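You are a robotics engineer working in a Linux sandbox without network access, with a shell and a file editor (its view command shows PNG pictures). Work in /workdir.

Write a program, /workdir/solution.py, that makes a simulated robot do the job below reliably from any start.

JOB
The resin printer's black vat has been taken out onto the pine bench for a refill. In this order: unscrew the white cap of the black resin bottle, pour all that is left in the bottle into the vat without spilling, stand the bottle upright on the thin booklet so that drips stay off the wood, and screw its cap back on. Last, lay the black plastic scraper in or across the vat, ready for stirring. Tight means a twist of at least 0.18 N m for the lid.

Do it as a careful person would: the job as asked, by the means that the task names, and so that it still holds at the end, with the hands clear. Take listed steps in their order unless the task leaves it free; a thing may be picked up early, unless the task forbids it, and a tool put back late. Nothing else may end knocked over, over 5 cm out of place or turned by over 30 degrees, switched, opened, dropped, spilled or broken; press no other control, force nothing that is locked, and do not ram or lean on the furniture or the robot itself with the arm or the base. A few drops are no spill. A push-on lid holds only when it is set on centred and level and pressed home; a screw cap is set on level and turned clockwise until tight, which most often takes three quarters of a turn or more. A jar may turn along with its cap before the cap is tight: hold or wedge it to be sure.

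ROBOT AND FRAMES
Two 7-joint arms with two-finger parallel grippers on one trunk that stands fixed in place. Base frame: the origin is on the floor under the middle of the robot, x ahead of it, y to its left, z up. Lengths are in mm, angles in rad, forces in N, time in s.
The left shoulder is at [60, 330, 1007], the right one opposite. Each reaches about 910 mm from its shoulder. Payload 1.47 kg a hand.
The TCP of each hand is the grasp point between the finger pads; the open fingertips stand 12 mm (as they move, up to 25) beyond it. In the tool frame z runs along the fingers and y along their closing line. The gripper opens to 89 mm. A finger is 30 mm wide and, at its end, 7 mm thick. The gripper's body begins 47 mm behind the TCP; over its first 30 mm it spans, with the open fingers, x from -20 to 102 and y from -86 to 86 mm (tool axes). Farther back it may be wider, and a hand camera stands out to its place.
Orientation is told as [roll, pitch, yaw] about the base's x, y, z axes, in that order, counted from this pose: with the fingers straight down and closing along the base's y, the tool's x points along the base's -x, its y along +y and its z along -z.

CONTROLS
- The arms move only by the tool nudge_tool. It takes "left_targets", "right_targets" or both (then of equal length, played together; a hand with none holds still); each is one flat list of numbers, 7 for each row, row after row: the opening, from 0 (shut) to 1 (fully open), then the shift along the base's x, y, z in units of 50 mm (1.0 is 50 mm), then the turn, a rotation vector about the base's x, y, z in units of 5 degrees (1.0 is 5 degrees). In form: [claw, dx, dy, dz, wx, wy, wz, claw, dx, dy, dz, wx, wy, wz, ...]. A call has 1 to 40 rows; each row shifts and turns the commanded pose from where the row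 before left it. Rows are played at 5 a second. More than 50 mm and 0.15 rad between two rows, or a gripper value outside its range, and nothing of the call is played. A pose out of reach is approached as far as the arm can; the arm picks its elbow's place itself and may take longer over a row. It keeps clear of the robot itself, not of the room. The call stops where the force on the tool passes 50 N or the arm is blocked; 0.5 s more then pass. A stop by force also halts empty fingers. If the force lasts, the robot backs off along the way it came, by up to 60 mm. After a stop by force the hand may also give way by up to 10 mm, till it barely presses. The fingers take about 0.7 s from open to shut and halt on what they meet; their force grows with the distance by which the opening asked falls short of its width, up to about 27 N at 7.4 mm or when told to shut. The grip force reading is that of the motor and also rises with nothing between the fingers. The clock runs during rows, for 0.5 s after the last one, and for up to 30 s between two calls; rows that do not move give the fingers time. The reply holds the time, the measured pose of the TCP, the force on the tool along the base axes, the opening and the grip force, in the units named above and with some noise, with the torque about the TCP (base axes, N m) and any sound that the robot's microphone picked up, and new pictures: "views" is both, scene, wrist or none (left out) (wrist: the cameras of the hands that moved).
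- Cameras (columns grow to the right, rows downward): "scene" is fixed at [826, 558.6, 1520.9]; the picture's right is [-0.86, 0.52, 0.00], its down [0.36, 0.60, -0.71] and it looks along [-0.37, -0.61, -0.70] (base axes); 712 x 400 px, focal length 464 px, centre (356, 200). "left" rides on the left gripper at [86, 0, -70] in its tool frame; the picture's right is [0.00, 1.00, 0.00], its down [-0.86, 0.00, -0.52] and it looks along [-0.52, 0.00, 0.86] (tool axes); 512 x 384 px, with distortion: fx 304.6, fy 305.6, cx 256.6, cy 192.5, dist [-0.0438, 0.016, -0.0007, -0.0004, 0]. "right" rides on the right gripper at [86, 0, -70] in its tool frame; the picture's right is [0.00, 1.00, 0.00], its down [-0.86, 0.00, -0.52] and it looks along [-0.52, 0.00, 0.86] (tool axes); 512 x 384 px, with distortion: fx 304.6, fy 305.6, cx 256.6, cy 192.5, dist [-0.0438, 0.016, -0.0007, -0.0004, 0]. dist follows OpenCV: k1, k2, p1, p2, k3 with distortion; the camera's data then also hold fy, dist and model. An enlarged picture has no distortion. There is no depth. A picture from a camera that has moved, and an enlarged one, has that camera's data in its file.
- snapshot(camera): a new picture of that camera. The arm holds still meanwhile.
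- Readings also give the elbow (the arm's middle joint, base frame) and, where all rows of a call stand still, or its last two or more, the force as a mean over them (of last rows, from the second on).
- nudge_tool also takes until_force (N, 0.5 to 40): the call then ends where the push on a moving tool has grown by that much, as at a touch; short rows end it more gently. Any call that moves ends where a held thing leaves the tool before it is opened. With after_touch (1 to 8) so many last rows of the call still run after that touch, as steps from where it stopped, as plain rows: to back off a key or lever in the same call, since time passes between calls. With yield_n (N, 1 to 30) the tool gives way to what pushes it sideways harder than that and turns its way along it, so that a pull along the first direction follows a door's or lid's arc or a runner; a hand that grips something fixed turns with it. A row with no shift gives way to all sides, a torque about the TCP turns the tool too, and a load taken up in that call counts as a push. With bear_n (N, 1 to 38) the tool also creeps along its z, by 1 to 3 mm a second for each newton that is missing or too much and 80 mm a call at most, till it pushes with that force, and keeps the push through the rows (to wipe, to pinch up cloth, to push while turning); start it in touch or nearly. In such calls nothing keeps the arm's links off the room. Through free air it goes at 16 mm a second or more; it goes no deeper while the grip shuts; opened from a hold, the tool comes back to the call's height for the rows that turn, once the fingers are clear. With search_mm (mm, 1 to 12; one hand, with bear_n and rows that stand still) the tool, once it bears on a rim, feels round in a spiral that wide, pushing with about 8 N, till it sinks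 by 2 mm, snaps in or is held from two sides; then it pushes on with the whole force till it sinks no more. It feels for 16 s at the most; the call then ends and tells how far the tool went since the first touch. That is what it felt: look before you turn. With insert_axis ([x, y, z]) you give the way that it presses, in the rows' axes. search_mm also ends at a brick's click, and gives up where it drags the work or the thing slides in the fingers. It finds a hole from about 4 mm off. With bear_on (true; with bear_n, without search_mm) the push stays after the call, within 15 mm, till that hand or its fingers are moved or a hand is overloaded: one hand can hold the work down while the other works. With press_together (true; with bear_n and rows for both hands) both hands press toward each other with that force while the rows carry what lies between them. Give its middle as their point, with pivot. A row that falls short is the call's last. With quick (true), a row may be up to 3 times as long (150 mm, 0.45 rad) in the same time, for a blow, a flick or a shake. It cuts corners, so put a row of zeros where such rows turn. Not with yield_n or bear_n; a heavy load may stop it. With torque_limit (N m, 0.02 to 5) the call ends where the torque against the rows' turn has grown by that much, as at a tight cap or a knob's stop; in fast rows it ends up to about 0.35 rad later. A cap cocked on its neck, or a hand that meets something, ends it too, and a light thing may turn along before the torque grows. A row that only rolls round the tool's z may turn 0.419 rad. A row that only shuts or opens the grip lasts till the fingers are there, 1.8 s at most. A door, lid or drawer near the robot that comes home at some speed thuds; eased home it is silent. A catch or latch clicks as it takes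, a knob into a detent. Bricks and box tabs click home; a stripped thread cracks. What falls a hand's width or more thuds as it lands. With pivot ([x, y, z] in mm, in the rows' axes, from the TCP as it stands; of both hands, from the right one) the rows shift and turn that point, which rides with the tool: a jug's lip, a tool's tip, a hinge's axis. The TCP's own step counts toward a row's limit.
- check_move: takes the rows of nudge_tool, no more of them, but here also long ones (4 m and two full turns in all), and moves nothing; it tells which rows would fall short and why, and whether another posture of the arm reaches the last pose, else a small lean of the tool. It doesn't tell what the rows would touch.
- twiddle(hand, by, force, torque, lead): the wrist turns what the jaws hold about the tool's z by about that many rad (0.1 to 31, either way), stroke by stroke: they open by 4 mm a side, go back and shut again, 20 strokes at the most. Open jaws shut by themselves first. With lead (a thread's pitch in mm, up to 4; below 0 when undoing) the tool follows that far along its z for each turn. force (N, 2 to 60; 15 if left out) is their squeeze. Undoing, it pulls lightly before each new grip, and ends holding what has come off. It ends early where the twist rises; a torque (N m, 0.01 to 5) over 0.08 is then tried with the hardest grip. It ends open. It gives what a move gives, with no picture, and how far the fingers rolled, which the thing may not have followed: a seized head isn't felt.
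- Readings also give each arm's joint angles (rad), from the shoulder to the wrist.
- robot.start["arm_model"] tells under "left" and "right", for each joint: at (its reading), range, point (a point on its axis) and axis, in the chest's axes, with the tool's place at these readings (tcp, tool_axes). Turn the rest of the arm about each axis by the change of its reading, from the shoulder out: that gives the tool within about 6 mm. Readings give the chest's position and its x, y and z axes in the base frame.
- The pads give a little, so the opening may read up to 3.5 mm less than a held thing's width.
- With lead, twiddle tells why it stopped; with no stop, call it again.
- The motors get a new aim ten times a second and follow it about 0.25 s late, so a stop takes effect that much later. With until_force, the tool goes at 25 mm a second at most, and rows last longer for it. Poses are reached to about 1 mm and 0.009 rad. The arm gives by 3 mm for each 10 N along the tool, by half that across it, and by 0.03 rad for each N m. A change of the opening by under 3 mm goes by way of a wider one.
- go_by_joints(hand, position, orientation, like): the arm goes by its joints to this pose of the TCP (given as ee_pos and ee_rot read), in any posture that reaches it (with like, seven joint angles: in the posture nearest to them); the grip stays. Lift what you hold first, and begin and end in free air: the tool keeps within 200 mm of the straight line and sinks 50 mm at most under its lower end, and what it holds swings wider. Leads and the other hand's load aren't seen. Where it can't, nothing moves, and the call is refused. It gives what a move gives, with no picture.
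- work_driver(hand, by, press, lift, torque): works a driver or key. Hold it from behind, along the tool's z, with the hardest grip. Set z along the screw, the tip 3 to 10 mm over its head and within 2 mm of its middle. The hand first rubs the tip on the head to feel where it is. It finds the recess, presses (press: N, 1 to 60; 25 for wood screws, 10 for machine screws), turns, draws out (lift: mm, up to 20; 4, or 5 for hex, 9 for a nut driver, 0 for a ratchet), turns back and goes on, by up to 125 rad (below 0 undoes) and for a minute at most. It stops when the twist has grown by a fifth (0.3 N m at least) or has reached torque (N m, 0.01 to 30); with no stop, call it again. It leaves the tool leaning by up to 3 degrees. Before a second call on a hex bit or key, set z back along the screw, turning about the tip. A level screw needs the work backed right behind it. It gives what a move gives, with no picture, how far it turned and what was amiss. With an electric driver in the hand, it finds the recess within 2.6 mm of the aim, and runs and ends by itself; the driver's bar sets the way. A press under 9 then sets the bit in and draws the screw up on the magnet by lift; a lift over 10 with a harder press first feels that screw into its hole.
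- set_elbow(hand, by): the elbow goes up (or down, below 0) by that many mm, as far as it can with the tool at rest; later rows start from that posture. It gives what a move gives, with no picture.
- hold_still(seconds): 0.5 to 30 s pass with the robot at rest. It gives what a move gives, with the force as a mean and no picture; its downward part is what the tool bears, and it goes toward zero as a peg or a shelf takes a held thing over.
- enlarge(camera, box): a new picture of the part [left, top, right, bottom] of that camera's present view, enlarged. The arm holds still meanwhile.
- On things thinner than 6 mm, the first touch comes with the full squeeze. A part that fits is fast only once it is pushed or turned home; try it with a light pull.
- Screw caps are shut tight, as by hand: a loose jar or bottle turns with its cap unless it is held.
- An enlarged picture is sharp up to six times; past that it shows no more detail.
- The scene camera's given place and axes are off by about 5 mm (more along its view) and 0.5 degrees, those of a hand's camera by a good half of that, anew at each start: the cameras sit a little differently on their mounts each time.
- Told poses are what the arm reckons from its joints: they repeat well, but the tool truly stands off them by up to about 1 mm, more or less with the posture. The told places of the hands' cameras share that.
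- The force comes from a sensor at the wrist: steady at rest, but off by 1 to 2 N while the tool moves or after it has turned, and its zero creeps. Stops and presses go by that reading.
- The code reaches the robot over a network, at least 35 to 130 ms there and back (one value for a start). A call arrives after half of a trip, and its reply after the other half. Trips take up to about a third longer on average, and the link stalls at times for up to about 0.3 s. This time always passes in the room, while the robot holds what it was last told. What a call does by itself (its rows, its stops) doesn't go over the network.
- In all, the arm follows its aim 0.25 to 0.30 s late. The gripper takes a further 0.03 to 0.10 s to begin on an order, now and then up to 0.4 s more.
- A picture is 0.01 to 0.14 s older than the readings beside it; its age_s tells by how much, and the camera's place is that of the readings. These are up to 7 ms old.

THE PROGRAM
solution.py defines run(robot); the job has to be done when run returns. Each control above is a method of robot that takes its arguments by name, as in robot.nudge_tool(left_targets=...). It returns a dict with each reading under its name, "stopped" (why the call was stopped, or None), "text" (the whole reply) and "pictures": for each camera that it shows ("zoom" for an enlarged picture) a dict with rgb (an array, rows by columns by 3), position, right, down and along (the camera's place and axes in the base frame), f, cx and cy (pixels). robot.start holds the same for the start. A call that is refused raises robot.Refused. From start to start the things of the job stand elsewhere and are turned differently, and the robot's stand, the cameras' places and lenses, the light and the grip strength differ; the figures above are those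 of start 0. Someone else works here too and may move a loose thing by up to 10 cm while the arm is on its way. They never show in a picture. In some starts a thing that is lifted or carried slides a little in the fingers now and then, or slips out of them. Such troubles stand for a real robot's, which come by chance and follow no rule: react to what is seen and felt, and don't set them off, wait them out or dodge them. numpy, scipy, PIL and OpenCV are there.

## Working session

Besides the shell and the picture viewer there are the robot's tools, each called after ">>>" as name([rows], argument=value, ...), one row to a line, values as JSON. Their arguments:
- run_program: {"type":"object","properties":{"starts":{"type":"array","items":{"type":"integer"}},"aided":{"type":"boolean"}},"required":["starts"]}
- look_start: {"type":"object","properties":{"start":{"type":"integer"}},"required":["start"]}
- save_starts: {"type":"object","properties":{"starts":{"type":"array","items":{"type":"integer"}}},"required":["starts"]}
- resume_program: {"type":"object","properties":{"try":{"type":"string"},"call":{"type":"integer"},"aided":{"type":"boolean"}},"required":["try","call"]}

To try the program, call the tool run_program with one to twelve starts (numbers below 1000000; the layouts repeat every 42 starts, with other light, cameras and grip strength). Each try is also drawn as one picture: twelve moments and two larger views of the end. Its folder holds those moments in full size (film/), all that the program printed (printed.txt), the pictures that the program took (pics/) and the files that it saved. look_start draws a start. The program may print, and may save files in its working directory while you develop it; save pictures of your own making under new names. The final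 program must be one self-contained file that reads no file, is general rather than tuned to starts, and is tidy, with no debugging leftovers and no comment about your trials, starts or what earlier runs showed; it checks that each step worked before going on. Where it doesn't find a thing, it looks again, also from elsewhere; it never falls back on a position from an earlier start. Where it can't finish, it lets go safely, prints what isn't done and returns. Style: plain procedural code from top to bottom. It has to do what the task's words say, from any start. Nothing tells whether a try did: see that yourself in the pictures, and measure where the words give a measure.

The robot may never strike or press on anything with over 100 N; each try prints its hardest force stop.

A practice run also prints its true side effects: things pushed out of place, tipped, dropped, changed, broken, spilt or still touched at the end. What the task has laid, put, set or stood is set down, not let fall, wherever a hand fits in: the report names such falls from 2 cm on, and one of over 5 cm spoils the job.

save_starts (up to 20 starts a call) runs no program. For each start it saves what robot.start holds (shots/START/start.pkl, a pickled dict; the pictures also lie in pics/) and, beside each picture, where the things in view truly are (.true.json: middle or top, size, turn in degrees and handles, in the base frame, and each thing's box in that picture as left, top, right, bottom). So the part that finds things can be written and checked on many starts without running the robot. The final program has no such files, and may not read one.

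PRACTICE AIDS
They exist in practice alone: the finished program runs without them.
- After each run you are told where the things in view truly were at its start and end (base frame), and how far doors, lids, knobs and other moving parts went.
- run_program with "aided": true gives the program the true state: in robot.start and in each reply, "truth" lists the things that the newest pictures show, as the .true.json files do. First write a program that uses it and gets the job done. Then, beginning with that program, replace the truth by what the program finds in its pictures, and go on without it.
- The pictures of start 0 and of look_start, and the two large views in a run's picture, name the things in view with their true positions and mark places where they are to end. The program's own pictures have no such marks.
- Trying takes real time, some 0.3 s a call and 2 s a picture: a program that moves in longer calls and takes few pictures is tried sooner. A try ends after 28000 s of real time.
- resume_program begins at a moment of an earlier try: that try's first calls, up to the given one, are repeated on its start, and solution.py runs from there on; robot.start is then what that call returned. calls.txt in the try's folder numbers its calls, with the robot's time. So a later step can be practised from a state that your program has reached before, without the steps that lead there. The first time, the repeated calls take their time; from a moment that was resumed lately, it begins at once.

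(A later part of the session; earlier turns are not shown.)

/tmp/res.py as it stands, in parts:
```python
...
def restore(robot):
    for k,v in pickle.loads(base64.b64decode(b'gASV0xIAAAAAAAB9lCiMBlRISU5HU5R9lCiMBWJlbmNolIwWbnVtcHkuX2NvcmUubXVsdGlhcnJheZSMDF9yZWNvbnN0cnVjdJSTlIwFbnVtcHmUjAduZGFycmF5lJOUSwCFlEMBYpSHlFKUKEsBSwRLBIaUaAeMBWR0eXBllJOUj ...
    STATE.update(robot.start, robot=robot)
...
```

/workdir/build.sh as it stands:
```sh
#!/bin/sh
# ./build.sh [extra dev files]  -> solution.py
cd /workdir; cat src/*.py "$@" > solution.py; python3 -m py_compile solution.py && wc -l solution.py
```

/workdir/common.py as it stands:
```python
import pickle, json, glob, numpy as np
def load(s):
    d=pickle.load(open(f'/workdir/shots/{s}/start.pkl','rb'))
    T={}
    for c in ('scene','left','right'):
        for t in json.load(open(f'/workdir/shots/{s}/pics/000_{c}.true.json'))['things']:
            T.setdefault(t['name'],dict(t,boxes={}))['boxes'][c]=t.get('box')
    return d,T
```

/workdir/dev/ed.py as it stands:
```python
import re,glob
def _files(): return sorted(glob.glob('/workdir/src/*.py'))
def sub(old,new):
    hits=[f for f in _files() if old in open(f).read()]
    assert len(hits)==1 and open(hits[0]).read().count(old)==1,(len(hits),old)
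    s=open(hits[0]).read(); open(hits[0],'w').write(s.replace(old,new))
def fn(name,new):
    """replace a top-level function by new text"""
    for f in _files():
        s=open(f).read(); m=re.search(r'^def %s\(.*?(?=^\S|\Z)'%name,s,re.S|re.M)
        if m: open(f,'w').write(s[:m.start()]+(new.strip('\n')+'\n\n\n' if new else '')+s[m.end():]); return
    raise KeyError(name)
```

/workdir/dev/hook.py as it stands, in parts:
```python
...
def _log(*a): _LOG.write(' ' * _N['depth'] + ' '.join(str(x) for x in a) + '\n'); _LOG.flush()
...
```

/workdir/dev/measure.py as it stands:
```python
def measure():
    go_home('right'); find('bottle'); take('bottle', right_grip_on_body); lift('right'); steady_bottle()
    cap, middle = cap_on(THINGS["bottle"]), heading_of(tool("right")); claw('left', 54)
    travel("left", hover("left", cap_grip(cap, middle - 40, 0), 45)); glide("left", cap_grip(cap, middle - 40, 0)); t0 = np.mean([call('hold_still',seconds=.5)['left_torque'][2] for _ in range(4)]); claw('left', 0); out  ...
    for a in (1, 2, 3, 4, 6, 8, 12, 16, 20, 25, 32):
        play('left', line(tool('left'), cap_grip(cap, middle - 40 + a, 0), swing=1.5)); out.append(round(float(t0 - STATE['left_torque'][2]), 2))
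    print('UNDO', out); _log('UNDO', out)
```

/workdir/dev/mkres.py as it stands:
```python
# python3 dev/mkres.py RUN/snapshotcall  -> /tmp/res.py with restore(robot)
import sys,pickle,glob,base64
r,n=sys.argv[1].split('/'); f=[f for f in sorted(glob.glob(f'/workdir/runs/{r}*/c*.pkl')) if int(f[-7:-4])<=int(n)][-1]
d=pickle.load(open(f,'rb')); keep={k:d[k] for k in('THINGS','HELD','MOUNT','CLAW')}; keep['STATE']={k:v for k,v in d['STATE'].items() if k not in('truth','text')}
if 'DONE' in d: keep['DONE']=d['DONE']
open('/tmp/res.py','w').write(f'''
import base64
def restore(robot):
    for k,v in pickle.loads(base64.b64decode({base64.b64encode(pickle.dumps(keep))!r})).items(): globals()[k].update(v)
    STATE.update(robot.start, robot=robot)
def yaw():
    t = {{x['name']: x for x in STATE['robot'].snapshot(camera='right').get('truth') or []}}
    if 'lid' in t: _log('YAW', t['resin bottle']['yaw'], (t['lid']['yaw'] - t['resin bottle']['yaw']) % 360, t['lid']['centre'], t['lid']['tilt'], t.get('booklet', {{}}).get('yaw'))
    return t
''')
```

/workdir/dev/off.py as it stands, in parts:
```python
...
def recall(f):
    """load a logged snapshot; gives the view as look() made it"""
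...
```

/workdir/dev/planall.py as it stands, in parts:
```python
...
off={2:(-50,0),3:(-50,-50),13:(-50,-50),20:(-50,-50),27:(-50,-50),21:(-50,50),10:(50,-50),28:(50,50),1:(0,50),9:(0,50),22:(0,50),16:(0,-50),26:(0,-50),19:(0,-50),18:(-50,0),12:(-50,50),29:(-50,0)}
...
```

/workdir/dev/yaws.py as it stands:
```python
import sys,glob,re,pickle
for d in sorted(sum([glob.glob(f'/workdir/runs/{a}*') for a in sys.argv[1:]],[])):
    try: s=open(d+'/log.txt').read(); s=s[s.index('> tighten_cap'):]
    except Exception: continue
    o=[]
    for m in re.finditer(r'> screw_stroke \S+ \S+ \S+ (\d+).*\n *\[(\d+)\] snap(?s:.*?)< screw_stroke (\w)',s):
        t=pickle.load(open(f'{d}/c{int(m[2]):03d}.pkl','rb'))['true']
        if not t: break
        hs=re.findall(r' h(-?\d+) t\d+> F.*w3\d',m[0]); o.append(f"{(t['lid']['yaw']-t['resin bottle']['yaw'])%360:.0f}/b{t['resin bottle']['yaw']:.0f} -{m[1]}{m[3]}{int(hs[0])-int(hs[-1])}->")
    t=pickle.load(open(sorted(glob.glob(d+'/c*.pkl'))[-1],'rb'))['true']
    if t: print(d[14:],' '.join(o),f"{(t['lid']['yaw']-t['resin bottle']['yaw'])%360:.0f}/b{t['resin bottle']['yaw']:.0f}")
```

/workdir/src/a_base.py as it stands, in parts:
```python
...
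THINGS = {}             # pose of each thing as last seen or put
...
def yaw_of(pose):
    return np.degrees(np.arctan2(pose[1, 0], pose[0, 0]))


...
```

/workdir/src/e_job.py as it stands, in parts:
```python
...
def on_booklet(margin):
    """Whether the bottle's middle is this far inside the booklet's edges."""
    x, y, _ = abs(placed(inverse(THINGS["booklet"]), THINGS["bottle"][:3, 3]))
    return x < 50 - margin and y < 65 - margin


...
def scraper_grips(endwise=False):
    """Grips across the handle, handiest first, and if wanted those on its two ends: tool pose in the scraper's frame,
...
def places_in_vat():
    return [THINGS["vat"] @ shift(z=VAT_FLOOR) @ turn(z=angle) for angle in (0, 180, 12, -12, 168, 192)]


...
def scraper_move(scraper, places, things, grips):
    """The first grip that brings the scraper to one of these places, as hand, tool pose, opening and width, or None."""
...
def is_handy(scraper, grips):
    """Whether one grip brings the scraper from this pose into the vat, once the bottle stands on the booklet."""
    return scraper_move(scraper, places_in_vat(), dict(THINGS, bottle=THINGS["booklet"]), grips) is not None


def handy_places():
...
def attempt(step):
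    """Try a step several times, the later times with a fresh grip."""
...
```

>>> run_program(starts=[54,55,56,57,58,62,63,65,66,68,70], aided=true)

```text
start 54: the program ran to its end; ended at 528 s after 303 calls; force stops 0; side effects: none; picture: runs/030_start54/film.png
truly, at the start (base frame, mm): resin bottle middle [770.0, 290.0, 859.0], turned 113.0 degrees; resin vat middle [590.0, 113.0, 795.0], turned -162.0 degrees; booklet middle [651.0, -98.0, 782.0], turned -4.0 degrees; plastic scraper middle [799.0, 4.0, 786.0], turned 74.0 degrees
truly, at the end (base frame, mm): resin bottle middle [638.0, -96.0, 863.0], turned 68.0 degrees; resin vat middle [590.0, 113.0, 795.0], turned -162.0 degrees; booklet middle [647.0, -98.0, 782.0], turned -5.0 degrees; plastic scraper middle [591.0, 113.0, 793.0], turned 19.0 degrees; lid middle [638.0, -96.0, 938.0], turned 71.0 degrees; wash and cure station door middle [901.0, 102.0, 1127.0], turned to 0.0 degrees (shut 0.0, open 110.0); tile case front clasp middle [756.0, 543.0, 966.0], turned to -0.0 degrees (shut 0.0, open 60.0); plywood card middle [687.0, 422.0, 806.0], turned 1.0 degrees; plywood card middle [690.0, 423.0, 802.0], turned 1.0 degrees; plywood card middle [690.0, 423.0, 798.0], turned -1.0 degrees; plywood card middle [690.0, 424.0, 794.0], turned 0.0 degrees; plywood card middle [687.0, 422.0, 790.0], turned -1.0 degrees; plywood card middle [688.0, 421.0, 786.0], turned 0.0 degrees; plywood card middle [690.0, 422.0, 782.0], turned 1.0 degrees
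truly, parts that move: wash and cure station door turns from 0 (shut) to 110 (open) degrees: 0 at the start, 0 to 0 on the way, 0 at the end; tile case front clasp turns from 0 (shut) to 60 (open) degrees: -0 at the start, -0 to -0 on the way, -0 at the end; wash and cure station power switch turns from -7 (shut) to 7 (open) degrees: -7 at the start, -7 to -7 on the way, -7 at the end; wash and cure station start button slides from 0 (shut) to 3 (open) mm: -0 at the start, -0 to -0 on the way, -0 at the end; wash and cure station mode dial turns from 0 (shut) to 70 (open) degrees: -0 at the start, -0 to -0 on the way, -0 at the end; resin printer print button slides from 0 (shut) to 3 (open) mm: -0 at the start, -0 to -0 on the way, -0 at the end
calls 303 time 527.6

start 55: the program ran to its end; ended at 471 s after 255 calls; force stops 0; side effects: none; picture: runs/030_start55/film.png
truly, at the start (base frame, mm): resin bottle middle [701.0, 55.0, 859.0], turned 104.0 degrees; resin vat middle [570.0, 0.0, 795.0], turned 90.0 degrees; booklet middle [725.0, -123.0, 782.0], turned 179.0 degrees; plastic scraper middle [828.0, -254.0, 786.0], turned 4.0 degrees; lid middle [701.0, 55.0, 933.0], turned 103.0 degrees
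truly, at the end (base frame, mm): resin bottle middle [721.0, -124.0, 863.0], turned 59.0 degrees; resin vat middle [570.0, 0.0, 795.0], turned 90.0 degrees; booklet middle [722.0, -123.0, 782.0], turned 178.0 degrees; plastic scraper middle [568.0, 0.0, 793.0], turned 89.0 degrees; lid middle [721.0, -124.0, 938.0], turned 68.0 degrees; tile case front clasp middle [756.0, 443.0, 966.0], turned to -0.0 degrees (shut 0.0, open 60.0); wooden tile middle [712.0, 493.0, 938.0], turned -8.0 degrees; plywood card middle [687.0, 322.0, 806.0], turned 1.0 degrees; plywood card middle [690.0, 323.0, 802.0], turned 1.0 degrees; wooden tile middle [762.0, 486.0, 938.0], turned -8.0 degrees; clear tile case lid middle [765.0, 510.0, 973.0], turned -8.0 degrees; plywood card middle [690.0, 323.0, 798.0], turned -1.0 degrees; plywood card middle [690.0, 324.0, 794.0], turned 0.0 degrees; plywood card middle [687.0, 322.0, 790.0], turned -1.0 degrees; plywood card middle [688.0, 321.0, 786.0], turned 0.0 degrees; plywood card middle [690.0, 322.0, 782.0], turned 1.0 degrees
truly, parts that move: wash and cure station door turns from 0 (shut) to 110 (open) degrees: 0 at the start, 0 to 0 on the way, 0 at the end; tile case front clasp turns from 0 (shut) to 60 (open) degrees: -0 at the start, -0 to -0 on the way, -0 at the end; wash and cure station mode dial turns from 0 (shut) to 70 (open) degrees: -0 at the start, -0 to -0 on the way, -0 at the end; wash and cure station start button slides from 0 (shut) to 3 (open) mm: -0 at the start, -0 to -0 on the way, -0 at the end; wash and cure station power switch turns from -7 (shut) to 7 (open) degrees: -7 at the start, -7 to -7 on the way, -7 at the end; resin printer print button slides from 0 (shut) to 3 (open) mm: -0 at the start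, -0 to -0 on the way, -0 at the end
calls 255 time 470.4

start 56: the program ran to its end; ended at 534 s after 323 calls; force stops 0; side effects: none; picture: runs/030_start56/film.png
truly, at the start (base frame, mm): resin bottle middle [731.0, 244.0, 859.0], turned 54.0 degrees; resin vat middle [635.0, 55.0, 795.0], turned 53.0 degrees; booklet middle [653.0, -158.0, 782.0], turned 164.0 degrees; plastic scraper middle [844.0, -116.0, 786.0], turned 85.0 degrees; lid middle [731.0, 244.0, 933.0], turned 54.0 degrees
truly, at the end (base frame, mm): resin bottle middle [641.0, -158.0, 863.0], turned -7.0 degrees; resin vat middle [635.0, 55.0, 795.0], turned 53.0 degrees; booklet middle [648.0, -159.0, 782.0], turned 163.0 degrees; plastic scraper middle [638.0, 50.0, 793.0], turned 53.0 degrees; lid middle [641.0, -158.0, 938.0], turned 1.0 degrees; plywood card middle [737.0, 372.0, 806.0], turned 1.0 degrees; plywood card middle [740.0, 373.0, 802.0], turned 1.0 degrees; plywood card middle [740.0, 373.0, 798.0], turned -1.0 degrees; wash and cure station door middle [951.0, 52.0, 1127.0], turned to 0.0 degrees (shut 0.0, open 110.0); plywood card middle [740.0, 374.0, 794.0], turned 0.0 degrees; plywood card middle [737.0, 372.0, 790.0], turned -1.0 degrees; plywood card middle [738.0, 371.0, 786.0], turned 0.0 degrees; plywood card middle [740.0, 372.0, 782.0], turned 1.0 degrees
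truly, parts that move: wash and cure station door turns from 0 (shut) to 110 (open) degrees: 0 at the start, 0 to 0 on the way, 0 at the end; wash and cure station power switch turns from -7 (shut) to 7 (open) degrees: -7 at the start, -7 to -7 on the way, -7 at the end; wash and cure station start button slides from 0 (shut) to 3 (open) mm: -0 at the start, -0 to -0 on the way, -0 at the end; wash and cure station mode dial turns from 0 (shut) to 70 (open) degrees: -0 at the start, -0 to -0 on the way, -0 at the end; resin printer print button slides from 0 (shut) to 3 (open) mm: -0 at the start, -0 to -0 on the way, -0 at the end; tile case front clasp turns from 0 (shut) to 60 (open) degrees: -0 at the start, -0 to -0 on the way, -0 at the end
calls 323 time 532.7

start 57: the program ran to its end; ended at 610 s after 356 calls; force stops 0; side effects: none; picture: runs/030_start57/film.png
truly, at the start (base frame, mm): resin bottle middle [773.0, 108.0, 859.0], turned 110.0 degrees; resin vat middle [620.0, 50.0, 795.0], turned 90.0 degrees; booklet middle [640.0, -215.0, 782.0], turned 157.0 degrees; plastic scraper middle [907.0, -166.0, 786.0], turned -84.0 degrees
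truly, at the end (base frame, mm): resin bottle middle [628.0, -210.0, 863.0], turned 59.0 degrees; resin vat middle [620.0, 50.0, 795.0], turned 90.0 degrees; booklet middle [636.0, -215.0, 782.0], turned 157.0 degrees; plastic scraper middle [620.0, 51.0, 793.0], turned -89.0 degrees; lid middle [628.0, -210.0, 938.0], turned 66.0 degrees; plywood card middle [737.0, 372.0, 806.0], turned 1.0 degrees; plywood card middle [740.0, 373.0, 802.0], turned 1.0 degrees; plywood card middle [740.0, 373.0, 798.0], turned -1.0 degrees; wash and cure station door middle [951.0, 52.0, 1127.0], turned to 0.0 degrees (shut 0.0, open 110.0); plywood card middle [740.0, 374.0, 794.0], turned 0.0 degrees; plywood card middle [737.0, 372.0, 790.0], turned -1.0 degrees; plywood card middle [738.0, 371.0, 786.0], turned 0.0 degrees; plywood card middle [740.0, 372.0, 782.0], turned 1.0 degrees
truly, parts that move: wash and cure station door turns from 0 (shut) to 110 (open) degrees: 0 at the start, 0 to 0 on the way, 0 at the end; wash and cure station power switch turns from -7 (shut) to 7 (open) degrees: -7 at the start, -7 to -7 on the way, -7 at the end; wash and cure station start button slides from 0 (shut) to 3 (open) mm: -0 at the start, -0 to -0 on the way, -0 at the end; wash and cure station mode dial turns from 0 (shut) to 70 (open) degrees: -0 at the start, -0 to -0 on the way, -0 at the end; resin printer print button slides from 0 (shut) to 3 (open) mm: -0 at the start, -0 to -0 on the way, -0 at the end; tile case front clasp turns from 0 (shut) to 60 (open) degrees: -0 at the start, -0 to -0 on the way, -0 at the end
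calls 356 time 609.5

start 58: the program ran to its end; ended at 447 s after 253 calls; force stops 0; side effects: none; picture: runs/030_start58/film.png
truly, at the start (base frame, mm): resin bottle middle [680.0, 169.0, 859.0], turned 149.0 degrees; resin vat middle [620.0, 0.0, 795.0], turned 90.0 degrees; booklet middle [658.0, -265.0, 782.0], turned -153.0 degrees; plastic scraper middle [790.0, -77.0, 786.0], turned -165.0 degrees; lid middle [680.0, 169.0, 933.0], turned 149.0 degrees; plywood card middle [737.0, 322.0, 806.0], turned 1.0 degrees; plywood card middle [740.0, 323.0, 802.0], turned 1.0 degrees
truly, at the end (base frame, mm): resin bottle middle [648.0, -263.0, 863.0], turned 86.0 degrees; resin vat middle [620.0, 0.0, 795.0], turned 90.0 degrees; booklet middle [655.0, -264.0, 782.0], turned -154.0 degrees; plastic scraper middle [621.0, -2.0, 793.0], turned 90.0 degrees; lid middle [648.0, -263.0, 938.0], turned 96.0 degrees; tile case front clasp middle [806.0, 443.0, 966.0], turned to -0.0 degrees (shut 0.0, open 60.0); wooden tile middle [762.0, 493.0, 938.0], turned -8.0 degrees; plywood card middle [737.0, 322.0, 806.0], turned 1.0 degrees; plywood card middle [740.0, 323.0, 802.0], turned 1.0 degrees; plywood card middle [740.0, 323.0, 798.0], turned -1.0 degrees; plywood card middle [740.0, 324.0, 794.0], turned 0.0 degrees; plywood card middle [737.0, 322.0, 790.0], turned -1.0 degrees; wooden tile middle [812.0, 486.0, 938.0], turned -8.0 degrees; clear tile case lid middle [815.0, 510.0, 973.0], turned -8.0 degrees; plywood card middle [738.0, 321.0, 786.0], turned 0.0 degrees; plywood card middle [740.0, 322.0, 782.0], turned 1.0 degrees
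truly, parts that move: tile case front clasp turns from 0 (shut) to 60 (open) degrees: -0 at the start, -0 to -0 on the way, -0 at the end; wash and cure station door turns from 0 (shut) to 110 (open) degrees: 0 at the start, 0 to 0 on the way, 0 at the end; wash and cure station mode dial turns from 0 (shut) to 70 (open) degrees: -0 at the start, -0 to -0 on the way, -0 at the end; wash and cure station start button slides from 0 (shut) to 3 (open) mm: -0 at the start, -0 to -0 on the way, -0 at the end; wash and cure station power switch turns from -7 (shut) to 7 (open) degrees: -7 at the start, -7 to -7 on the way, -7 at the end; resin printer print button slides from 0 (shut) to 3 (open) mm: -0 at the start, -0 to -0 on the way, -0 at the end
calls 253 time 446.1

start 62: the program ran to its end; ended at 502 s after 293 calls; force stops 0; side effects: none; picture: runs/030_start62/film.png
truly, at the start (base frame, mm): resin bottle middle [719.0, 78.0, 859.0], turned -140.0 degrees; resin vat middle [570.0, 0.0, 795.0], turned 90.0 degrees; booklet middle [601.0, -268.0, 782.0], turned -99.0 degrees; plastic scraper middle [806.0, -146.0, 786.0], turned -21.0 degrees; lid middle [719.0, 78.0, 933.0], turned -140.0 degrees
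truly, at the end (base frame, mm): resin bottle middle [580.0, -272.0, 863.0], turned 112.0 degrees; resin vat middle [570.0, 0.0, 795.0], turned 90.0 degrees; booklet middle [598.0, -269.0, 782.0], turned -100.0 degrees; plastic scraper middle [570.0, -5.0, 793.0], turned 90.0 degrees; lid middle [580.0, -272.0, 938.0], turned 131.0 degrees; tile case front clasp middle [756.0, 443.0, 966.0], turned to -0.0 degrees (shut 0.0, open 60.0); wooden tile middle [712.0, 493.0, 938.0], turned -8.0 degrees; plywood card middle [687.0, 322.0, 806.0], turned 1.0 degrees; plywood card middle [690.0, 323.0, 802.0], turned 1.0 degrees; wooden tile middle [762.0, 486.0, 938.0], turned -8.0 degrees; clear tile case lid middle [765.0, 510.0, 973.0], turned -8.0 degrees; plywood card middle [690.0, 323.0, 798.0], turned -1.0 degrees; plywood card middle [690.0, 324.0, 794.0], turned 0.0 degrees; plywood card middle [687.0, 322.0, 790.0], turned -1.0 degrees; plywood card middle [688.0, 321.0, 786.0], turned 0.0 degrees; plywood card middle [690.0, 322.0, 782.0], turned 1.0 degrees
truly, parts that move: wash and cure station door turns from 0 (shut) to 110 (open) degrees: 0 at the start, 0 to 0 on the way, 0 at the end; tile case front clasp turns from 0 (shut) to 60 (open) degrees: -0 at the start, -0 to -0 on the way, -0 at the end; wash and cure station mode dial turns from 0 (shut) to 70 (open) degrees: -0 at the start, -0 to -0 on the way, -0 at the end; wash and cure station start button slides from 0 (shut) to 3 (open) mm: -0 at the start, -0 to -0 on the way, -0 at the end; wash and cure station power switch turns from -7 (shut) to 7 (open) degrees: -7 at the start, -7 to -7 on the way, -7 at the end; resin printer print button slides from 0 (shut) to 3 (open) mm: -0 at the start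, -0 to -0 on the way, -0 at the end
calls 293 time 501.3

start 63: the program ran to its end; ended at 441 s after 245 calls; force stops 0; side effects: none; picture: runs/030_start63/film.png
truly, at the start (base frame, mm): resin bottle middle [697.0, 178.0, 859.0], turned -172.0 degrees; resin vat middle [570.0, 100.0, 795.0], turned 90.0 degrees; booklet middle [783.0, -146.0, 782.0], turned -33.0 degrees; plastic scraper middle [552.0, -105.0, 786.0], turned 95.0 degrees; lid middle [697.0, 178.0, 933.0], turned -172.0 degrees
truly, at the end (base frame, mm): resin bottle middle [775.0, -146.0, 863.0], turned 146.0 degrees; resin vat middle [570.0, 100.0, 795.0], turned 90.0 degrees; booklet middle [780.0, -146.0, 782.0], turned -35.0 degrees; plastic scraper middle [566.0, 101.0, 793.0], turned 90.0 degrees; lid middle [775.0, -146.0, 938.0], turned 154.0 degrees; wash and cure station door middle [901.0, 102.0, 1127.0], turned to 0.0 degrees (shut 0.0, open 110.0); plywood card middle [687.0, 422.0, 806.0], turned 1.0 degrees; plywood card middle [690.0, 423.0, 802.0], turned 1.0 degrees; plywood card middle [690.0, 423.0, 798.0], turned -1.0 degrees; plywood card middle [687.0, 422.0, 790.0], turned -1.0 degrees; plywood card middle [688.0, 421.0, 786.0], turned 0.0 degrees
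truly, parts that move: wash and cure station door turns from 0 (shut) to 110 (open) degrees: 0 at the start, 0 to 0 on the way, 0 at the end; wash and cure station start button slides from 0 (shut) to 3 (open) mm: -0 at the start, -0 to -0 on the way, -0 at the end; wash and cure station mode dial turns from 0 (shut) to 70 (open) degrees: -0 at the start, -0 to -0 on the way, -0 at the end; wash and cure station power switch turns from -7 (shut) to 7 (open) degrees: -7 at the start, -7 to -7 on the way, -7 at the end; resin printer print button slides from 0 (shut) to 3 (open) mm: -0 at the start, -0 to -0 on the way, -0 at the end; tile case front clasp turns from 0 (shut) to 60 (open) degrees: -0 at the start, -0 to -0 on the way, -0 at the end
calls 245 time 440.0

start 65: the program ran to its end; ended at 469 s after 269 calls; force stops 0; side effects: none; picture: runs/030_start65/film.png
truly, at the start (base frame, mm): resin bottle middle [764.0, 184.0, 859.0], turned -147.0 degrees; resin vat middle [620.0, 50.0, 795.0], turned 90.0 degrees; booklet middle [865.0, -215.0, 782.0], turned 121.0 degrees; plastic scraper middle [842.0, -20.0, 786.0], turned -120.0 degrees
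truly, at the end (base frame, mm): resin bottle middle [859.0, -218.0, 863.0], turned 165.0 degrees; resin vat middle [620.0, 50.0, 795.0], turned 90.0 degrees; booklet middle [863.0, -215.0, 782.0], turned 120.0 degrees; plastic scraper middle [621.0, 53.0, 793.0], turned -89.0 degrees; lid middle [859.0, -218.0, 938.0], turned 173.0 degrees; plywood card middle [737.0, 372.0, 806.0], turned 1.0 degrees; plywood card middle [740.0, 373.0, 802.0], turned 1.0 degrees; plywood card middle [740.0, 373.0, 798.0], turned -1.0 degrees; wash and cure station door middle [951.0, 52.0, 1127.0], turned to 0.0 degrees (shut 0.0, open 110.0); plywood card middle [740.0, 374.0, 794.0], turned 0.0 degrees; plywood card middle [737.0, 372.0, 790.0], turned -1.0 degrees; plywood card middle [738.0, 371.0, 786.0], turned 0.0 degrees; plywood card middle [740.0, 372.0, 782.0], turned 1.0 degrees
truly, parts that move: wash and cure station door turns from 0 (shut) to 110 (open) degrees: 0 at the start, 0 to 0 on the way, 0 at the end; wash and cure station mode dial turns from 0 (shut) to 70 (open) degrees: -0 at the start, -0 to -0 on the way, -0 at the end; wash and cure station start button slides from 0 (shut) to 3 (open) mm: -0 at the start, -0 to -0 on the way, -0 at the end; resin printer print button slides from 0 (shut) to 3 (open) mm: -0 at the start, -0 to -0 on the way, -0 at the end; wash and cure station power switch turns from -7 (shut) to 7 (open) degrees: -7 at the start, -7 to -7 on the way, -7 at the end; tile case front clasp turns from 0 (shut) to 60 (open) degrees: -0 at the start, -0 to -0 on the way, -0 at the end; filament dryer heat dial turns from 0 (shut) to 120 (open) degrees: 0 at the start, 0 to 0 on the way, 0 at the end
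calls 269 time 468.3

start 66: the program ran to its end; ended at 511 s after 311 calls; force stops 0; side effects: none; picture: runs/030_start66/film.png
truly, at the start (base frame, mm): resin bottle middle [711.0, 252.0, 859.0], turned 110.0 degrees; resin vat middle [690.0, -25.0, 795.0], turned 96.0 degrees; booklet middle [782.0, -209.0, 782.0], turned -119.0 degrees; plastic scraper middle [865.0, -1.0, 786.0], turned -125.0 degrees
truly, at the end (base frame, mm): resin bottle middle [774.0, -212.0, 863.0], turned 40.0 degrees; resin vat middle [690.0, -25.0, 795.0], turned 96.0 degrees; booklet middle [779.0, -209.0, 782.0], turned -121.0 degrees; plastic scraper middle [689.0, -22.0, 793.0], turned -85.0 degrees; lid middle [774.0, -212.0, 938.0], turned 53.0 degrees; tile case front clasp middle [806.0, 493.0, 966.0], turned to -0.0 degrees (shut 0.0, open 60.0); plywood card middle [737.0, 372.0, 806.0], turned 1.0 degrees; plywood card middle [740.0, 373.0, 802.0], turned 1.0 degrees; plywood card middle [740.0, 373.0, 798.0], turned -1.0 degrees; wash and cure station door middle [951.0, 52.0, 1127.0], turned to 0.0 degrees (shut 0.0, open 110.0); plywood card middle [740.0, 374.0, 794.0], turned 0.0 degrees; wooden tile middle [762.0, 543.0, 938.0], turned -8.0 degrees; plywood card middle [737.0, 372.0, 790.0], turned -1.0 degrees; plywood card middle [738.0, 371.0, 786.0], turned 0.0 degrees; plywood card middle [740.0, 372.0, 782.0], turned 1.0 degrees
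truly, parts that move: tile case front clasp turns from 0 (shut) to 60 (open) degrees: -0 at the start, -0 to -0 on the way, -0 at the end; wash and cure station door turns from 0 (shut) to 110 (open) degrees: 0 at the start, 0 to 0 on the way, 0 at the end; wash and cure station mode dial turns from 0 (shut) to 70 (open) degrees: -0 at the start, -0 to -0 on the way, -0 at the end; wash and cure station start button slides from 0 (shut) to 3 (open) mm: -0 at the start, -0 to -0 on the way, -0 at the end; wash and cure station power switch turns from -7 (shut) to 7 (open) degrees: -7 at the start, -7 to -7 on the way, -7 at the end; resin printer print button slides from 0 (shut) to 3 (open) mm: -0 at the start, -0 to -0 on the way, -0 at the end
scraper into vat: the scraper slipped in the right hand
calls 311 time 510.4

start 68: the program ran to its end; ended at 503 s after 270 calls; force stops 0; side effects: none; picture: runs/030_start68/film.png
truly, at the start (base frame, mm): resin bottle middle [813.0, 82.0, 859.0], turned -17.0 degrees; resin vat middle [620.0, 0.0, 795.0], turned 90.0 degrees; booklet middle [742.0, -250.0, 782.0], turned 81.0 degrees; plastic scraper middle [846.0, -84.0, 786.0], turned -84.0 degrees; pipe reducer middle [712.0, 672.0, 842.0], turned 0.0 degrees; wooden tile middle [769.0, 541.0, 938.0], turned -8.0 degrees; wooden tile middle [762.0, 493.0, 938.0], turned -8.0 degrees; wood block middle [735.0, 555.0, 810.0], turned -6.0 degrees; tile case back clasp middle [824.0, 577.0, 966.0], turned to -0.0 degrees (shut 0.0, open 60.0); clear offcut box lid middle [795.0, 525.0, 920.0], turned -4.0 degrees; clear tile case lid middle [815.0, 510.0, 973.0], turned -8.0 degrees; wooden tile middle [818.0, 534.0, 938.0], turned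 -8.0 degrees; wood block middle [735.0, 495.0, 817.0], turned -3.0 degrees; clear tile case middle [815.0, 510.0, 946.0], turned -8.0 degrees; wooden tile middle [812.0, 486.0, 938.0], turned -8.0 degrees; tile case front clasp middle [806.0, 443.0, 966.0], turned to -0.0 degrees (shut 0.0, open 60.0)
truly, at the end (base frame, mm): resin bottle middle [734.0, -247.0, 863.0], turned -56.0 degrees; resin vat middle [620.0, 0.0, 795.0], turned 90.0 degrees; booklet middle [740.0, -250.0, 782.0], turned 80.0 degrees; plastic scraper middle [855.0, -6.0, 786.0], turned -118.0 degrees; lid middle [734.0, -247.0, 938.0], turned -40.0 degrees; tile case front clasp middle [806.0, 443.0, 966.0], turned to -0.0 degrees (shut 0.0, open 60.0); wooden tile middle [762.0, 493.0, 938.0], turned -8.0 degrees; plywood card middle [737.0, 322.0, 806.0], turned 1.0 degrees; plywood card middle [740.0, 323.0, 802.0], turned 1.0 degrees; plywood card middle [740.0, 323.0, 798.0], turned -1.0 degrees; plywood card middle [740.0, 324.0, 794.0], turned 0.0 degrees; plywood card middle [737.0, 322.0, 790.0], turned -1.0 degrees; wooden tile middle [812.0, 486.0, 938.0], turned -8.0 degrees; clear tile case lid middle [815.0, 510.0, 973.0], turned -8.0 degrees; plywood card middle [738.0, 321.0, 786.0], turned 0.0 degrees; plywood card middle [740.0, 322.0, 782.0], turned 1.0 degrees
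truly, parts that move: tile case back clasp turns from 0 (shut) to 60 (open) degrees: -0 at the start, -0 to -0 on the way, -0 at the end; tile case front clasp turns from 0 (shut) to 60 (open) degrees: -0 at the start, -0 to -0 on the way, -0 at the end; wash and cure station door turns from 0 (shut) to 110 (open) degrees: 0 at the start, 0 to 0 on the way, 0 at the end; wash and cure station power switch turns from -7 (shut) to 7 (open) degrees: -7 at the start, -7 to -7 on the way, -7 at the end; wash and cure station start button slides from 0 (shut) to 3 (open) mm: -0 at the start, -0 to -0 on the way, -0 at the end; wash and cure station mode dial turns from 0 (shut) to 70 (open) degrees: -0 at the start, -0 to -0 on the way, -0 at the end; resin printer print button slides from 0 (shut) to 3 (open) mm: -0 at the start, -0 to -0 on the way, -0 at the end
scraper into vat: the scraper is out of reach
scraper into vat: the scraper is out of reach
scraper into vat: the scraper is out of reach
scraper into vat: the scraper is out of reach
scraper into vat: the scraper is out of reach
Not done: lay the scraper in the vat; check the result
calls 270 time 497.6

start 70: the program ran to its end; ended at 491 s after 279 calls; force stops 0; side effects: none; picture: runs/030_start70/film.png
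truly, at the start (base frame, mm): resin bottle middle [662.0, 278.0, 859.0], turned 73.0 degrees; resin vat middle [670.0, 100.0, 795.0], turned 90.0 degrees; booklet middle [890.0, -151.0, 782.0], turned 34.0 degrees; plastic scraper middle [856.0, 34.0, 786.0], turned -126.0 degrees
truly, at the end (base frame, mm): resin bottle middle [881.0, -153.0, 863.0], turned 34.0 degrees; resin vat middle [670.0, 100.0, 795.0], turned 90.0 degrees; booklet middle [889.0, -151.0, 782.0], turned 34.0 degrees; plastic scraper middle [668.0, 97.0, 793.0], turned -91.0 degrees; lid middle [881.0, -153.0, 938.0], turned 38.0 degrees
truly, parts that move: wash and cure station door turns from 0 (shut) to 110 (open) degrees: 0 at the start, 0 to 0 on the way, 0 at the end; wash and cure station mode dial turns from 0 (shut) to 70 (open) degrees: -0 at the start, -0 to -0 on the way, -0 at the end; wash and cure station start button slides from 0 (shut) to 3 (open) mm: -0 at the start, -0 to -0 on the way, -0 at the end; wash and cure station power switch turns from -7 (shut) to 7 (open) degrees: -7 at the start, -7 to -7 on the way, -7 at the end; tile case front clasp turns from 0 (shut) to 60 (open) degrees: -0 at the start, -0 to -0 on the way, -0 at the end
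scraper into vat: the scraper slipped in the right hand
calls 279 time 490.4
```

```bash
cd /workdir; python3 dev/yaws.py 030_start62 030_start68 030_start66 030_start54| cut -c1-330; for r in runs/030_*; do echo $r $(grep "< load" $r/log.txt | awk '{printf "%s ", $3}'); done; ./ctx 030_start68 "> scraper_into_vat" 0 60 | head -40
```

```text
030_start54 267/b88 -18F56-> 212/b87 -18F55-> 158/b85 -18F56-> 104/b83 -18F55-> 50/b81 -18T37-> 13/b82 -30T5-> 6/b84 -30T3-> 5/b82 -32F16-> 3/b68
030_start62 283/b-170 -18F56-> 228/b-171 -18F56-> 174/b-173 -18F56-> 119/b-173 -18F56-> 65/b-175 -18T39-> 29/b-178 -30T21-> 20/b170 -30F27-> 19/b149 -18T3-> 19/b146 -30T8-> 19/b138 -30T10-> 19/b128 -32F16-> 19/b112
030_start66 276/b75 -18T34-> 242/b75 -30F28-> 215/b74 -18F56-> 161/b72 -18F56-> 107/b70 -18F55-> 53/b68 -18T27-> 27/b68 -30T10-> 18/b67 -30T16-> 16/b53 -32F16-> 13/b40
030_start68 278/b-39 -18F56-> 223/b-40 -18F56-> 169/b-42 -18F56-> 115/b-44 -18F56-> 62/b-46 -18T36-> 27/b-47 -30T2-> 23/b-45 -30T3-> 17/b-42 -32F16-> 16/b-56
runs/030_start54 1.51 1.54 0.92 0.41 1.01 0.56 0.47
runs/030_start55 1.13 1.20 1.33 0.70 0.47 0.60 0.55
runs/030_start56 1.98 1.71 1.43 1.18 1.11 0.75 0.79
runs/030_start57 0.63 1.01 1.55 0.61 0.87 1.35 1.28 -0.27 0.55 0.33 0.77 1.08 0.89 0.89
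runs/030_start58 1.45 1.64 1.40 1.00 0.76 1.05 1.05
runs/030_start62 0.99 0.97 1.32 0.72 0.78 0.61 0.69
runs/030_start63 1.05 1.19 1.17 0.54 0.60 0.19 0.16
runs/030_start65 1.31 1.25 1.27 0.77 0.58 0.72 0.71
runs/030_start66 1.31 1.32 1.59 0.38 0.62 0.81 0.61
runs/030_start68 1.21 0.92 1.08 0.93 0.56 0.46 0.35
runs/030_start70 1.16 1.25 1.05 0.80 0.57 0.41 0.48
> scraper_into_vat
 > find bottle vat scraper
 < True bottle <734,-247,784 h-0 t0> ERR [0.1 0.3 0. ]
 < True vat <619,-1,780 h90 t0> ERR [-0.9 -1. 0. ] -0.2
 < True scraper <799,-74,780 h-118 t0> ERR [1. 1.1 0. ] -0.5
 > make_scraper_handy
 > take scraper _
 [248] t477 r <560,-230,1160 h15 t49> F[-0.07,0.03,0.29] w69.6 
 > travel right <780,-108,879 h62 t15>
 [249] t480 r <780,-108,880 h62 t15> F[-0.19,0.17,0.32] w69.6 
 < True scraper <798,-75,780 h-118 t0> ERR [-0.3 -0.1 0. ] -0.5
 [251] t483 r <780,-108,856 h61 t15> F[-0.15,0.2,0.08] w41.7 
 < True scraper <798,-76,780 h-118 t0> ERR [-0.5 -0.6 0. ] -0.5
 [253] t484 r <779,-107,846 h61 t15> F[0.1,-0.1,0.1] w41.7 
 ## MOVED plastic scraper [798.0,-75.0,786.0] [839.0,-26.0,786.0] 0
 < False scraper <798,-76,780 h-118 t0> ERR [-41.5 -49.6 0. ] -0.5
 [255] t486 r <780,-109,879 h62 t15> F[-0.2,-0.09,-0.05] w41.7 
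 [256] t487 r <780,-109,879 h62 t15> F[0.04,0.05,-0.03] w69.6 
 > travel right <779,-110,879 h62 t15>
 [257] t489 r <779,-110,879 h61 t15> F[-0.08,-0.08,-0.31] w69.6 
 ## MOVED plastic scraper [839.0,-26.0,786.0] [855.0,-6.0,786.0] 0
 < True scraper <855,-7,780 h-119 t0> ERR [ 0.3 -0.6 0. ] -0.8
 !! take Trouble('the scraper is out of reach')
> recover
 [259] t491 r <779,-110,879 h61 t15> F[0.06,-0.07,-0.49] w81.6 
 [260] t493 r <768,-117,944 h61 t15> F[-0.03,-0.12,-0.19] w81.6 
> scraper_into_vat
 > travel right <560,-230,1160 h15 t49>
```

```bash
cd /workdir; ./ctx 030_start68 "> scraper_into_vat" 0 160 | tail -n +28 | head -24; cat dev/reachmc.py; cat > /tmp/a.py <<'E'
exec(open('/workdir/dev/off.py').read())
import glob
v=recall(sorted(glob.glob('/workdir/runs/030_start68/c*.pkl'))[-1])
print({k:(P[:3,3].round(),round(yaw_of(P))) for k,P in THINGS.items()})
t=time.time(); print(is_handy(THINGS['scraper'],scraper_grips()), is_handy(THINGS['scraper'],scraper_grips(True)))
print(scraper_move(THINGS["scraper"], places_in_vat(), THINGS, scraper_grips()))
pl=handy_places(); print(len(pl),time.time()-t)
r=scraper_move(THINGS["scraper"], pl, THINGS, scraper_grips(endwise=True)); print(r)
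E
python3 /tmp/a.py
```

```text
 > travel right <560,-230,1160 h15 t49>
 [261] t497 r <560,-230,1160 h15 t49> F[-0.15,-0.7,-0.22] w81.6 
 [262] t498 go_b r <560,-230,1160 h15 t49> F[0.0,-0.8,-0.4] w81.6 
 > find bottle vat scraper
 < True bottle <734,-247,784 h-6 t0> ERR [0.3 0.1 0. ]
 < True vat <619,-1,780 h90 t0> ERR [-0.6 -1.4 0. ] -0.1
 < True scraper <856,-5,780 h-119 t0> ERR [1.2 1.3 0. ] -0.7
 > make_scraper_handy
 > take scraper _
 !! take Trouble('the scraper is out of reach')
> recover
> scraper_into_vat
 > find bottle vat scraper
 < True bottle <734,-247,784 h2 t0> ERR [0.4 0.1 0. ]
 < True vat <619,-1,780 h90 t0> ERR [-0.7 -1.4 0. ] -0.1
 < True scraper <856,-5,780 h-119 t0> ERR [1.2 1.3 0. ] -0.6
 > make_scraper_handy
 > take scraper _
 !! take Trouble('the scraper is out of reach')
> recover
> scraper_into_vat
 > find bottle vat scraper
 < True bottle <734,-247,784 h1 t0> ERR [0.3 0.1 0. ]
 < True vat <619,-1,780 h90 t0> ERR [-0.7 -1.4 0. ] -0.1
__name__='x'; exec(open('/workdir/dev/planall.py').read())
rng=np.random.default_rng(int(sys.argv[1]))
def skewed(skews):
    out=[]
    for tilt in (0,15,30,40,50,58):
        for heading,along,sk in itertools.product((0,180),(25,45,66),skews):
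            f=lambda k: shift(along,0,2)@turn(z=heading+k)@pointing(0,tilt)@shift(15*(tilt>0))@shift(z=-fingertip(24))
            out.append((f(sk),f(0)))
    return out
tot=np.zeros(6,int)
for s in range(int(sys.argv[1]),30,2):
    setup(s)
    if not is_handy(THINGS['scraper'],scraper_grips()):
        pl=handy_places(); m=grip_on_scraper(pl,True); THINGS['scraper']=place_for(m[0],inverse(THINGS['scraper'])@m[1],m[2],heading_of(m[1]),pl,THINGS)
    THINGS['bottle']=shift(z=4)@THINGS['booklet']; S0=THINGS['scraper']; n=np.zeros(6,int); bad=[]
    for k in range(400):
        a=rng.uniform(0,6.28); r=rng.uniform(40,100); S=shift(r*np.cos(a),r*np.sin(a))@S0; oth=without(THINGS,'scraper')
        if not on_bench(S,70) or distance_to(oth,placed(S,SURFACE['scraper']),level=True).min()<5: continue
        n[0]+=1
        if scraper_move(S,places_in_vat(),THINGS,scraper_grips()): n[1]+=1
        elif any(posture(h,S@g,gap,oth) is not None for g,gap,_ in scraper_grips(True) for h in HANDS): n[2]+=1
        else:
            THINGS['scraper']=S; t=time.time()
            try: h,p,m=dragging_plan(); n[3]+=1; bad.append(f'{h[0]}{F(p)}{m[:2,3].round()}@{placed(inverse(S),placed(p,[-15,0,25]))[0]:.0f} {time.time()-t:.0f}s')
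            except Trouble: n[5]+=1; bad.insert(0,'NO'+F(S))
        if n[0]>=16: break
    tot+=n
    if bad: print(s,n,*bad[:3],flush=True)
print(tot)
{'bench': (array([ 555., -323.,  780.]), 0), 'bottle': (array([ 734., -247.,  784.]), 1), 'vat': (array([619.,  -1., 780.]), 90), 'booklet': (array([ 740., -249.,  780.]), 80), 'scraper': (array([856.,  -5., 780.]), -119)}
True True
None
150 0.9958832263946533
('left', array([[  0.56,  -0.48,   0.67, 832.26],
       [ -0.31,  -0.88,  -0.37, -41.17],
       [  0.77,   0.  ,  -0.64, 809.05],
       [  0.  ,   0.  ,   0.  ,   1.  ]]), 84, 74)
```

```bash
cd /workdir; cat > /tmp/e.py <<'E'
exec(open('/workdir/dev/ed.py').read())
fn('is_handy','''def is_handy(scraper, grips):
    """Whether one grip brings the scraper from this pose into the vat, once the bottle stands on the booklet."""
    things = THINGS if on_booklet(0) else dict(THINGS, bottle=THINGS["booklet"])
    return scraper_move(scraper, places_in_vat(), things, grips) is not None
''')
E
python3 /tmp/e.py; python3 /tmp/a.py | sed -n 2,4p; python3 dev/mkres.py 030_start68/264; cat > /tmp/x.py <<'E'

def run(robot):
    restore(robot)
    try:
        print(attempt(scraper_into_vat), attempt(check_bottle))
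    except Exception: _log(traceback.format_exc()); print(traceback.format_exc()[-600:])
E
./build.sh dev/hook.py /tmp/res.py /tmp/x.py; cat dev/measure.py
```

```text
False False
None
150 1.0903728008270264
1631 solution.py

def measure():
    go_home('right'); find('bottle'); take('bottle', right_grip_on_body); lift('right'); steady_bottle()
    cap, middle = cap_on(THINGS["bottle"]), heading_of(tool("right")); claw('left', 54)
    travel("left", hover("left", cap_grip(cap, middle - 40, 0), 45)); glide("left", cap_grip(cap, middle - 40, 0)); t0 = np.mean([call('hold_still',seconds=.5)['left_torque'][2] for _ in range(4)]); claw('left', 0); out = []
    for a in (1, 2, 3, 4, 6, 8, 12, 16, 20, 25, 32):
        play('left', line(tool('left'), cap_grip(cap, middle - 40 + a, 0), swing=1.5)); out.append(round(float(t0 - STATE['left_torque'][2]), 2))
    print('UNDO', out); _log('UNDO', out)
```

>>> resume_program(try="030_start68", call=262, aided=true)

```text
start 68: the program ran to its end; ended at 585 s after 63 calls; force stops 0; side effects: none; picture: runs/031_start68/film.png
truly, at the start (base frame, mm): resin bottle middle [813.0, 82.0, 859.0], turned -17.0 degrees; resin vat middle [620.0, 0.0, 795.0], turned 90.0 degrees; booklet middle [742.0, -250.0, 782.0], turned 81.0 degrees; plastic scraper middle [846.0, -84.0, 786.0], turned -84.0 degrees; pipe reducer middle [712.0, 672.0, 842.0], turned 0.0 degrees; wooden tile middle [769.0, 541.0, 938.0], turned -8.0 degrees; wooden tile middle [762.0, 493.0, 938.0], turned -8.0 degrees; wood block middle [735.0, 555.0, 810.0], turned -6.0 degrees; tile case back clasp middle [824.0, 577.0, 966.0], turned to -0.0 degrees (shut 0.0, open 60.0); clear offcut box lid middle [795.0, 525.0, 920.0],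 turned -4.0 degrees; clear tile case lid middle [815.0, 510.0, 973.0], turned -8.0 degrees; wooden tile middle [818.0, 534.0, 938.0], turned -8.0 degrees; wood block middle [735.0, 495.0, 817.0], turned -3.0 degrees; clear tile case middle [815.0, 510.0, 946.0], turned -8.0 degrees; wooden tile middle [812.0, 486.0, 938.0], turned -8.0 degrees; tile case front clasp middle [806.0, 443.0, 966.0], turned to -0.0 degrees (shut 0.0, open 60.0)
truly, at the end (base frame, mm): resin bottle middle [734.0, -247.0, 863.0], turned -56.0 degrees; resin vat middle [620.0, 0.0, 795.0], turned 90.0 degrees; booklet middle [740.0, -250.0, 782.0], turned 80.0 degrees; plastic scraper middle [620.0, -1.0, 793.0], turned -90.0 degrees; lid middle [734.0, -247.0, 938.0], turned -40.0 degrees; tile case front clasp middle [806.0, 443.0, 966.0], turned to -0.0 degrees (shut 0.0, open 60.0); wooden tile middle [762.0, 493.0, 938.0], turned -8.0 degrees; plywood card middle [737.0, 322.0, 806.0], turned 1.0 degrees; plywood card middle [740.0, 323.0, 802.0], turned 1.0 degrees; plywood card middle [740.0, 323.0, 798.0], turned -1.0 degrees; plywood card middle [740.0, 324.0, 794.0], turned 0.0 degrees; plywood card middle [737.0, 322.0, 790.0], turned -1.0 degrees; wooden tile middle [812.0, 486.0, 938.0], turned -8.0 degrees; clear tile case lid middle [815.0, 510.0, 973.0], turned -8.0 degrees; plywood card middle [738.0, 321.0, 786.0], turned 0.0 degrees; plywood card middle [740.0, 322.0, 782.0], turned 1.0 degrees
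truly, parts that move: tile case back clasp turns from 0 (shut) to 60 (open) degrees: -0 at the start, -0 to -0 on the way, -0 at the end; tile case front clasp turns from 0 (shut) to 60 (open) degrees: -0 at the start, -0 to -0 on the way, -0 at the end; wash and cure station door turns from 0 (shut) to 110 (open) degrees: 0 at the start, 0 to 0 on the way, 0 at the end; wash and cure station power switch turns from -7 (shut) to 7 (open) degrees: -7 at the start, -7 to -7 on the way, -7 at the end; wash and cure station start button slides from 0 (shut) to 3 (open) mm: -0 at the start, -0 to -0 on the way, -0 at the end; wash and cure station mode dial turns from 0 (shut) to 70 (open) degrees: -0 at the start, -0 to -0 on the way, -0 at the end; resin printer print button slides from 0 (shut) to 3 (open) mm: -0 at the start, -0 to -0 on the way, -0 at the end
True True
```

```bash
cd /workdir; sed -i "s/take('bottle', right_grip_on_body); lift('right'); //" dev/measure.py; python3 dev/mkres.py 030_start62/293; cat > /tmp/x.py <<'E'

def run(robot):
    restore(robot)
    try: measure()
    except Exception: _log(traceback.format_exc()); print(traceback.format_exc()[-600:])
E
./build.sh dev/hook.py /tmp/res.py dev/measure.py /tmp/x.py; tail -8 runs/030_start62/calls.txt; T=1 ./lg 030_start62 200 262 | grep "stroke\|STOP\|bearing" | cut -c1-120 | tail -32
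```

```text
1638 solution.py
286 491.8 s nudge_tool
287 493.9 s nudge_tool
288 497.8 s nudge_tool
289 501.3 s go_by_joints
290 501.4 s snapshot
291 501.4 s snapshot
292 501.9 s snapshot
293 502.0 s snapshot
 < bearing_point ([-13.2 -9.5],12.32) 
 < bearing_point ([-0.2 -3.7],17.95) 
 < bearing_point ([-1. -2.4],20.93) 
 < screw_stroke False 
 > screw_stroke 40 6.39 28 18 0.14
 < bearing_point ([-14.4 -15.9],8.34) 
 < bearing_point ([ 2.1 -11. ],12.75) 
 < bearing_point ([ 0. -6.2],16.40) 
 [213] r <582,-271,959 h32 t40> F[-0.1,0.0,0.9] T[-0.13,-0.01,-0.02] w35.4 STOP 3 torque grew by
 < screw_stroke True 
 > screw_stroke 40 6.39 14 30 0.25
 < bearing_point ([-18.2 -6.1],12.38) 
 < bearing_point ([-0.5 -4.3],18.25) 
 < bearing_point ([-0.7 -3.9],20.40) 
 [221] r <581,-271,959 h12 t39> F[-0.2,0.1,1.9] T[-0.12,0.09,-0.04] w35.4 STOP 3 torque grew by
 < screw_stroke True 
 > screw_stroke 40 6.39 14 30 0.25
 < bearing_point ([-11.7 -7.9],12.44) 
 < bearing_point ([-8.1 -4.7],18.26) 
 < bearing_point ([-1. -5.2],19.83) 
 [229] r <581,-271,960 h10 t40> F[-1.0,0.4,2.6] T[0.12,0.1,0.04] w35.4 STOP 4 torque grew by
 < screw_stroke True 
 > screw_stroke 40 6.39 8 32 0.33
 < bearing_point ([-12.6 -11.9],12.63) 
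 < bearing_point ([-4.3 -3.4],19.47) 
 < screw_stroke False 
```

>>> resume_program(try="030_start62", call=289, aided=true)

```text
start 62: the program ran to its end; ended at 573 s after 48 calls; force stops 0; side effects: resin bottle is still touched; resin bottle/cap is still touched; picture: runs/032_start62/film.png
truly, at the start (base frame, mm): resin bottle middle [719.0, 78.0, 859.0], turned -140.0 degrees; resin vat middle [570.0, 0.0, 795.0], turned 90.0 degrees; booklet middle [601.0, -268.0, 782.0], turned -99.0 degrees; plastic scraper middle [806.0, -146.0, 786.0], turned -21.0 degrees; lid middle [719.0, 78.0, 933.0], turned -140.0 degrees
truly, at the end (base frame, mm): resin bottle middle [693.0, 153.0, 859.0], turned 146.0 degrees; resin vat middle [570.0, 0.0, 795.0], turned 90.0 degrees; booklet middle [598.0, -269.0, 782.0], turned -100.0 degrees; plastic scraper middle [570.0, -5.0, 793.0], turned 90.0 degrees; lid middle [693.0, 152.0, 934.0], turned -163.0 degrees; plywood card middle [687.0, 322.0, 806.0], turned 1.0 degrees; plywood card middle [690.0, 323.0, 802.0], turned 1.0 degrees; plywood card middle [690.0, 323.0, 798.0], turned -1.0 degrees; plywood card middle [687.0, 322.0, 790.0], turned -1.0 degrees; plywood card middle [690.0, 324.0, 794.0], turned 0.0 degrees; plywood card middle [688.0, 321.0, 786.0], turned 0.0 degrees; plywood card middle [690.0, 322.0, 782.0], turned 1.0 degrees; wash and cure station mode dial middle [889.0, 100.0, 844.0], turned to -0.0 degrees (shut 0.0, open 70.0); wash and cure station start button middle [897.0, -55.0, 832.0], slid to -0.0 (shut 0.0, open 3.0); resin printer print button middle [900.0, 360.0, 830.0], slid to -0.0 (shut 0.0, open 3.0); tile case front clasp middle [756.0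, 443.0, 966.0], turned to -0.0 degrees (shut 0.0, open 60.0)
truly, parts that move: wash and cure station door turns from 0 (shut) to 110 (open) degrees: 0 at the start, 0 to 0 on the way, 0 at the end; tile case front clasp turns from 0 (shut) to 60 (open) degrees: -0 at the start, -0 to -0 on the way, -0 at the end; wash and cure station mode dial turns from 0 (shut) to 70 (open) degrees: -0 at the start, -0 to -0 on the way, -0 at the end; wash and cure station start button slides from 0 (shut) to 3 (open) mm: -0 at the start, -0 to -0 on the way, -0 at the end; wash and cure station power switch turns from -7 (shut) to 7 (open) degrees: -7 at the start, -7 to -7 on the way, -7 at the end; resin printer print button slides from 0 (shut) to 3 (open) mm: -0 at the start, -0 to -0 on the way, -0 at the end
UNDO [0.3, 0.3, 0.29, 0.28, 0.25, 0.22, 0.18, 0.13, 0.08, 0.05, 0.05]
```

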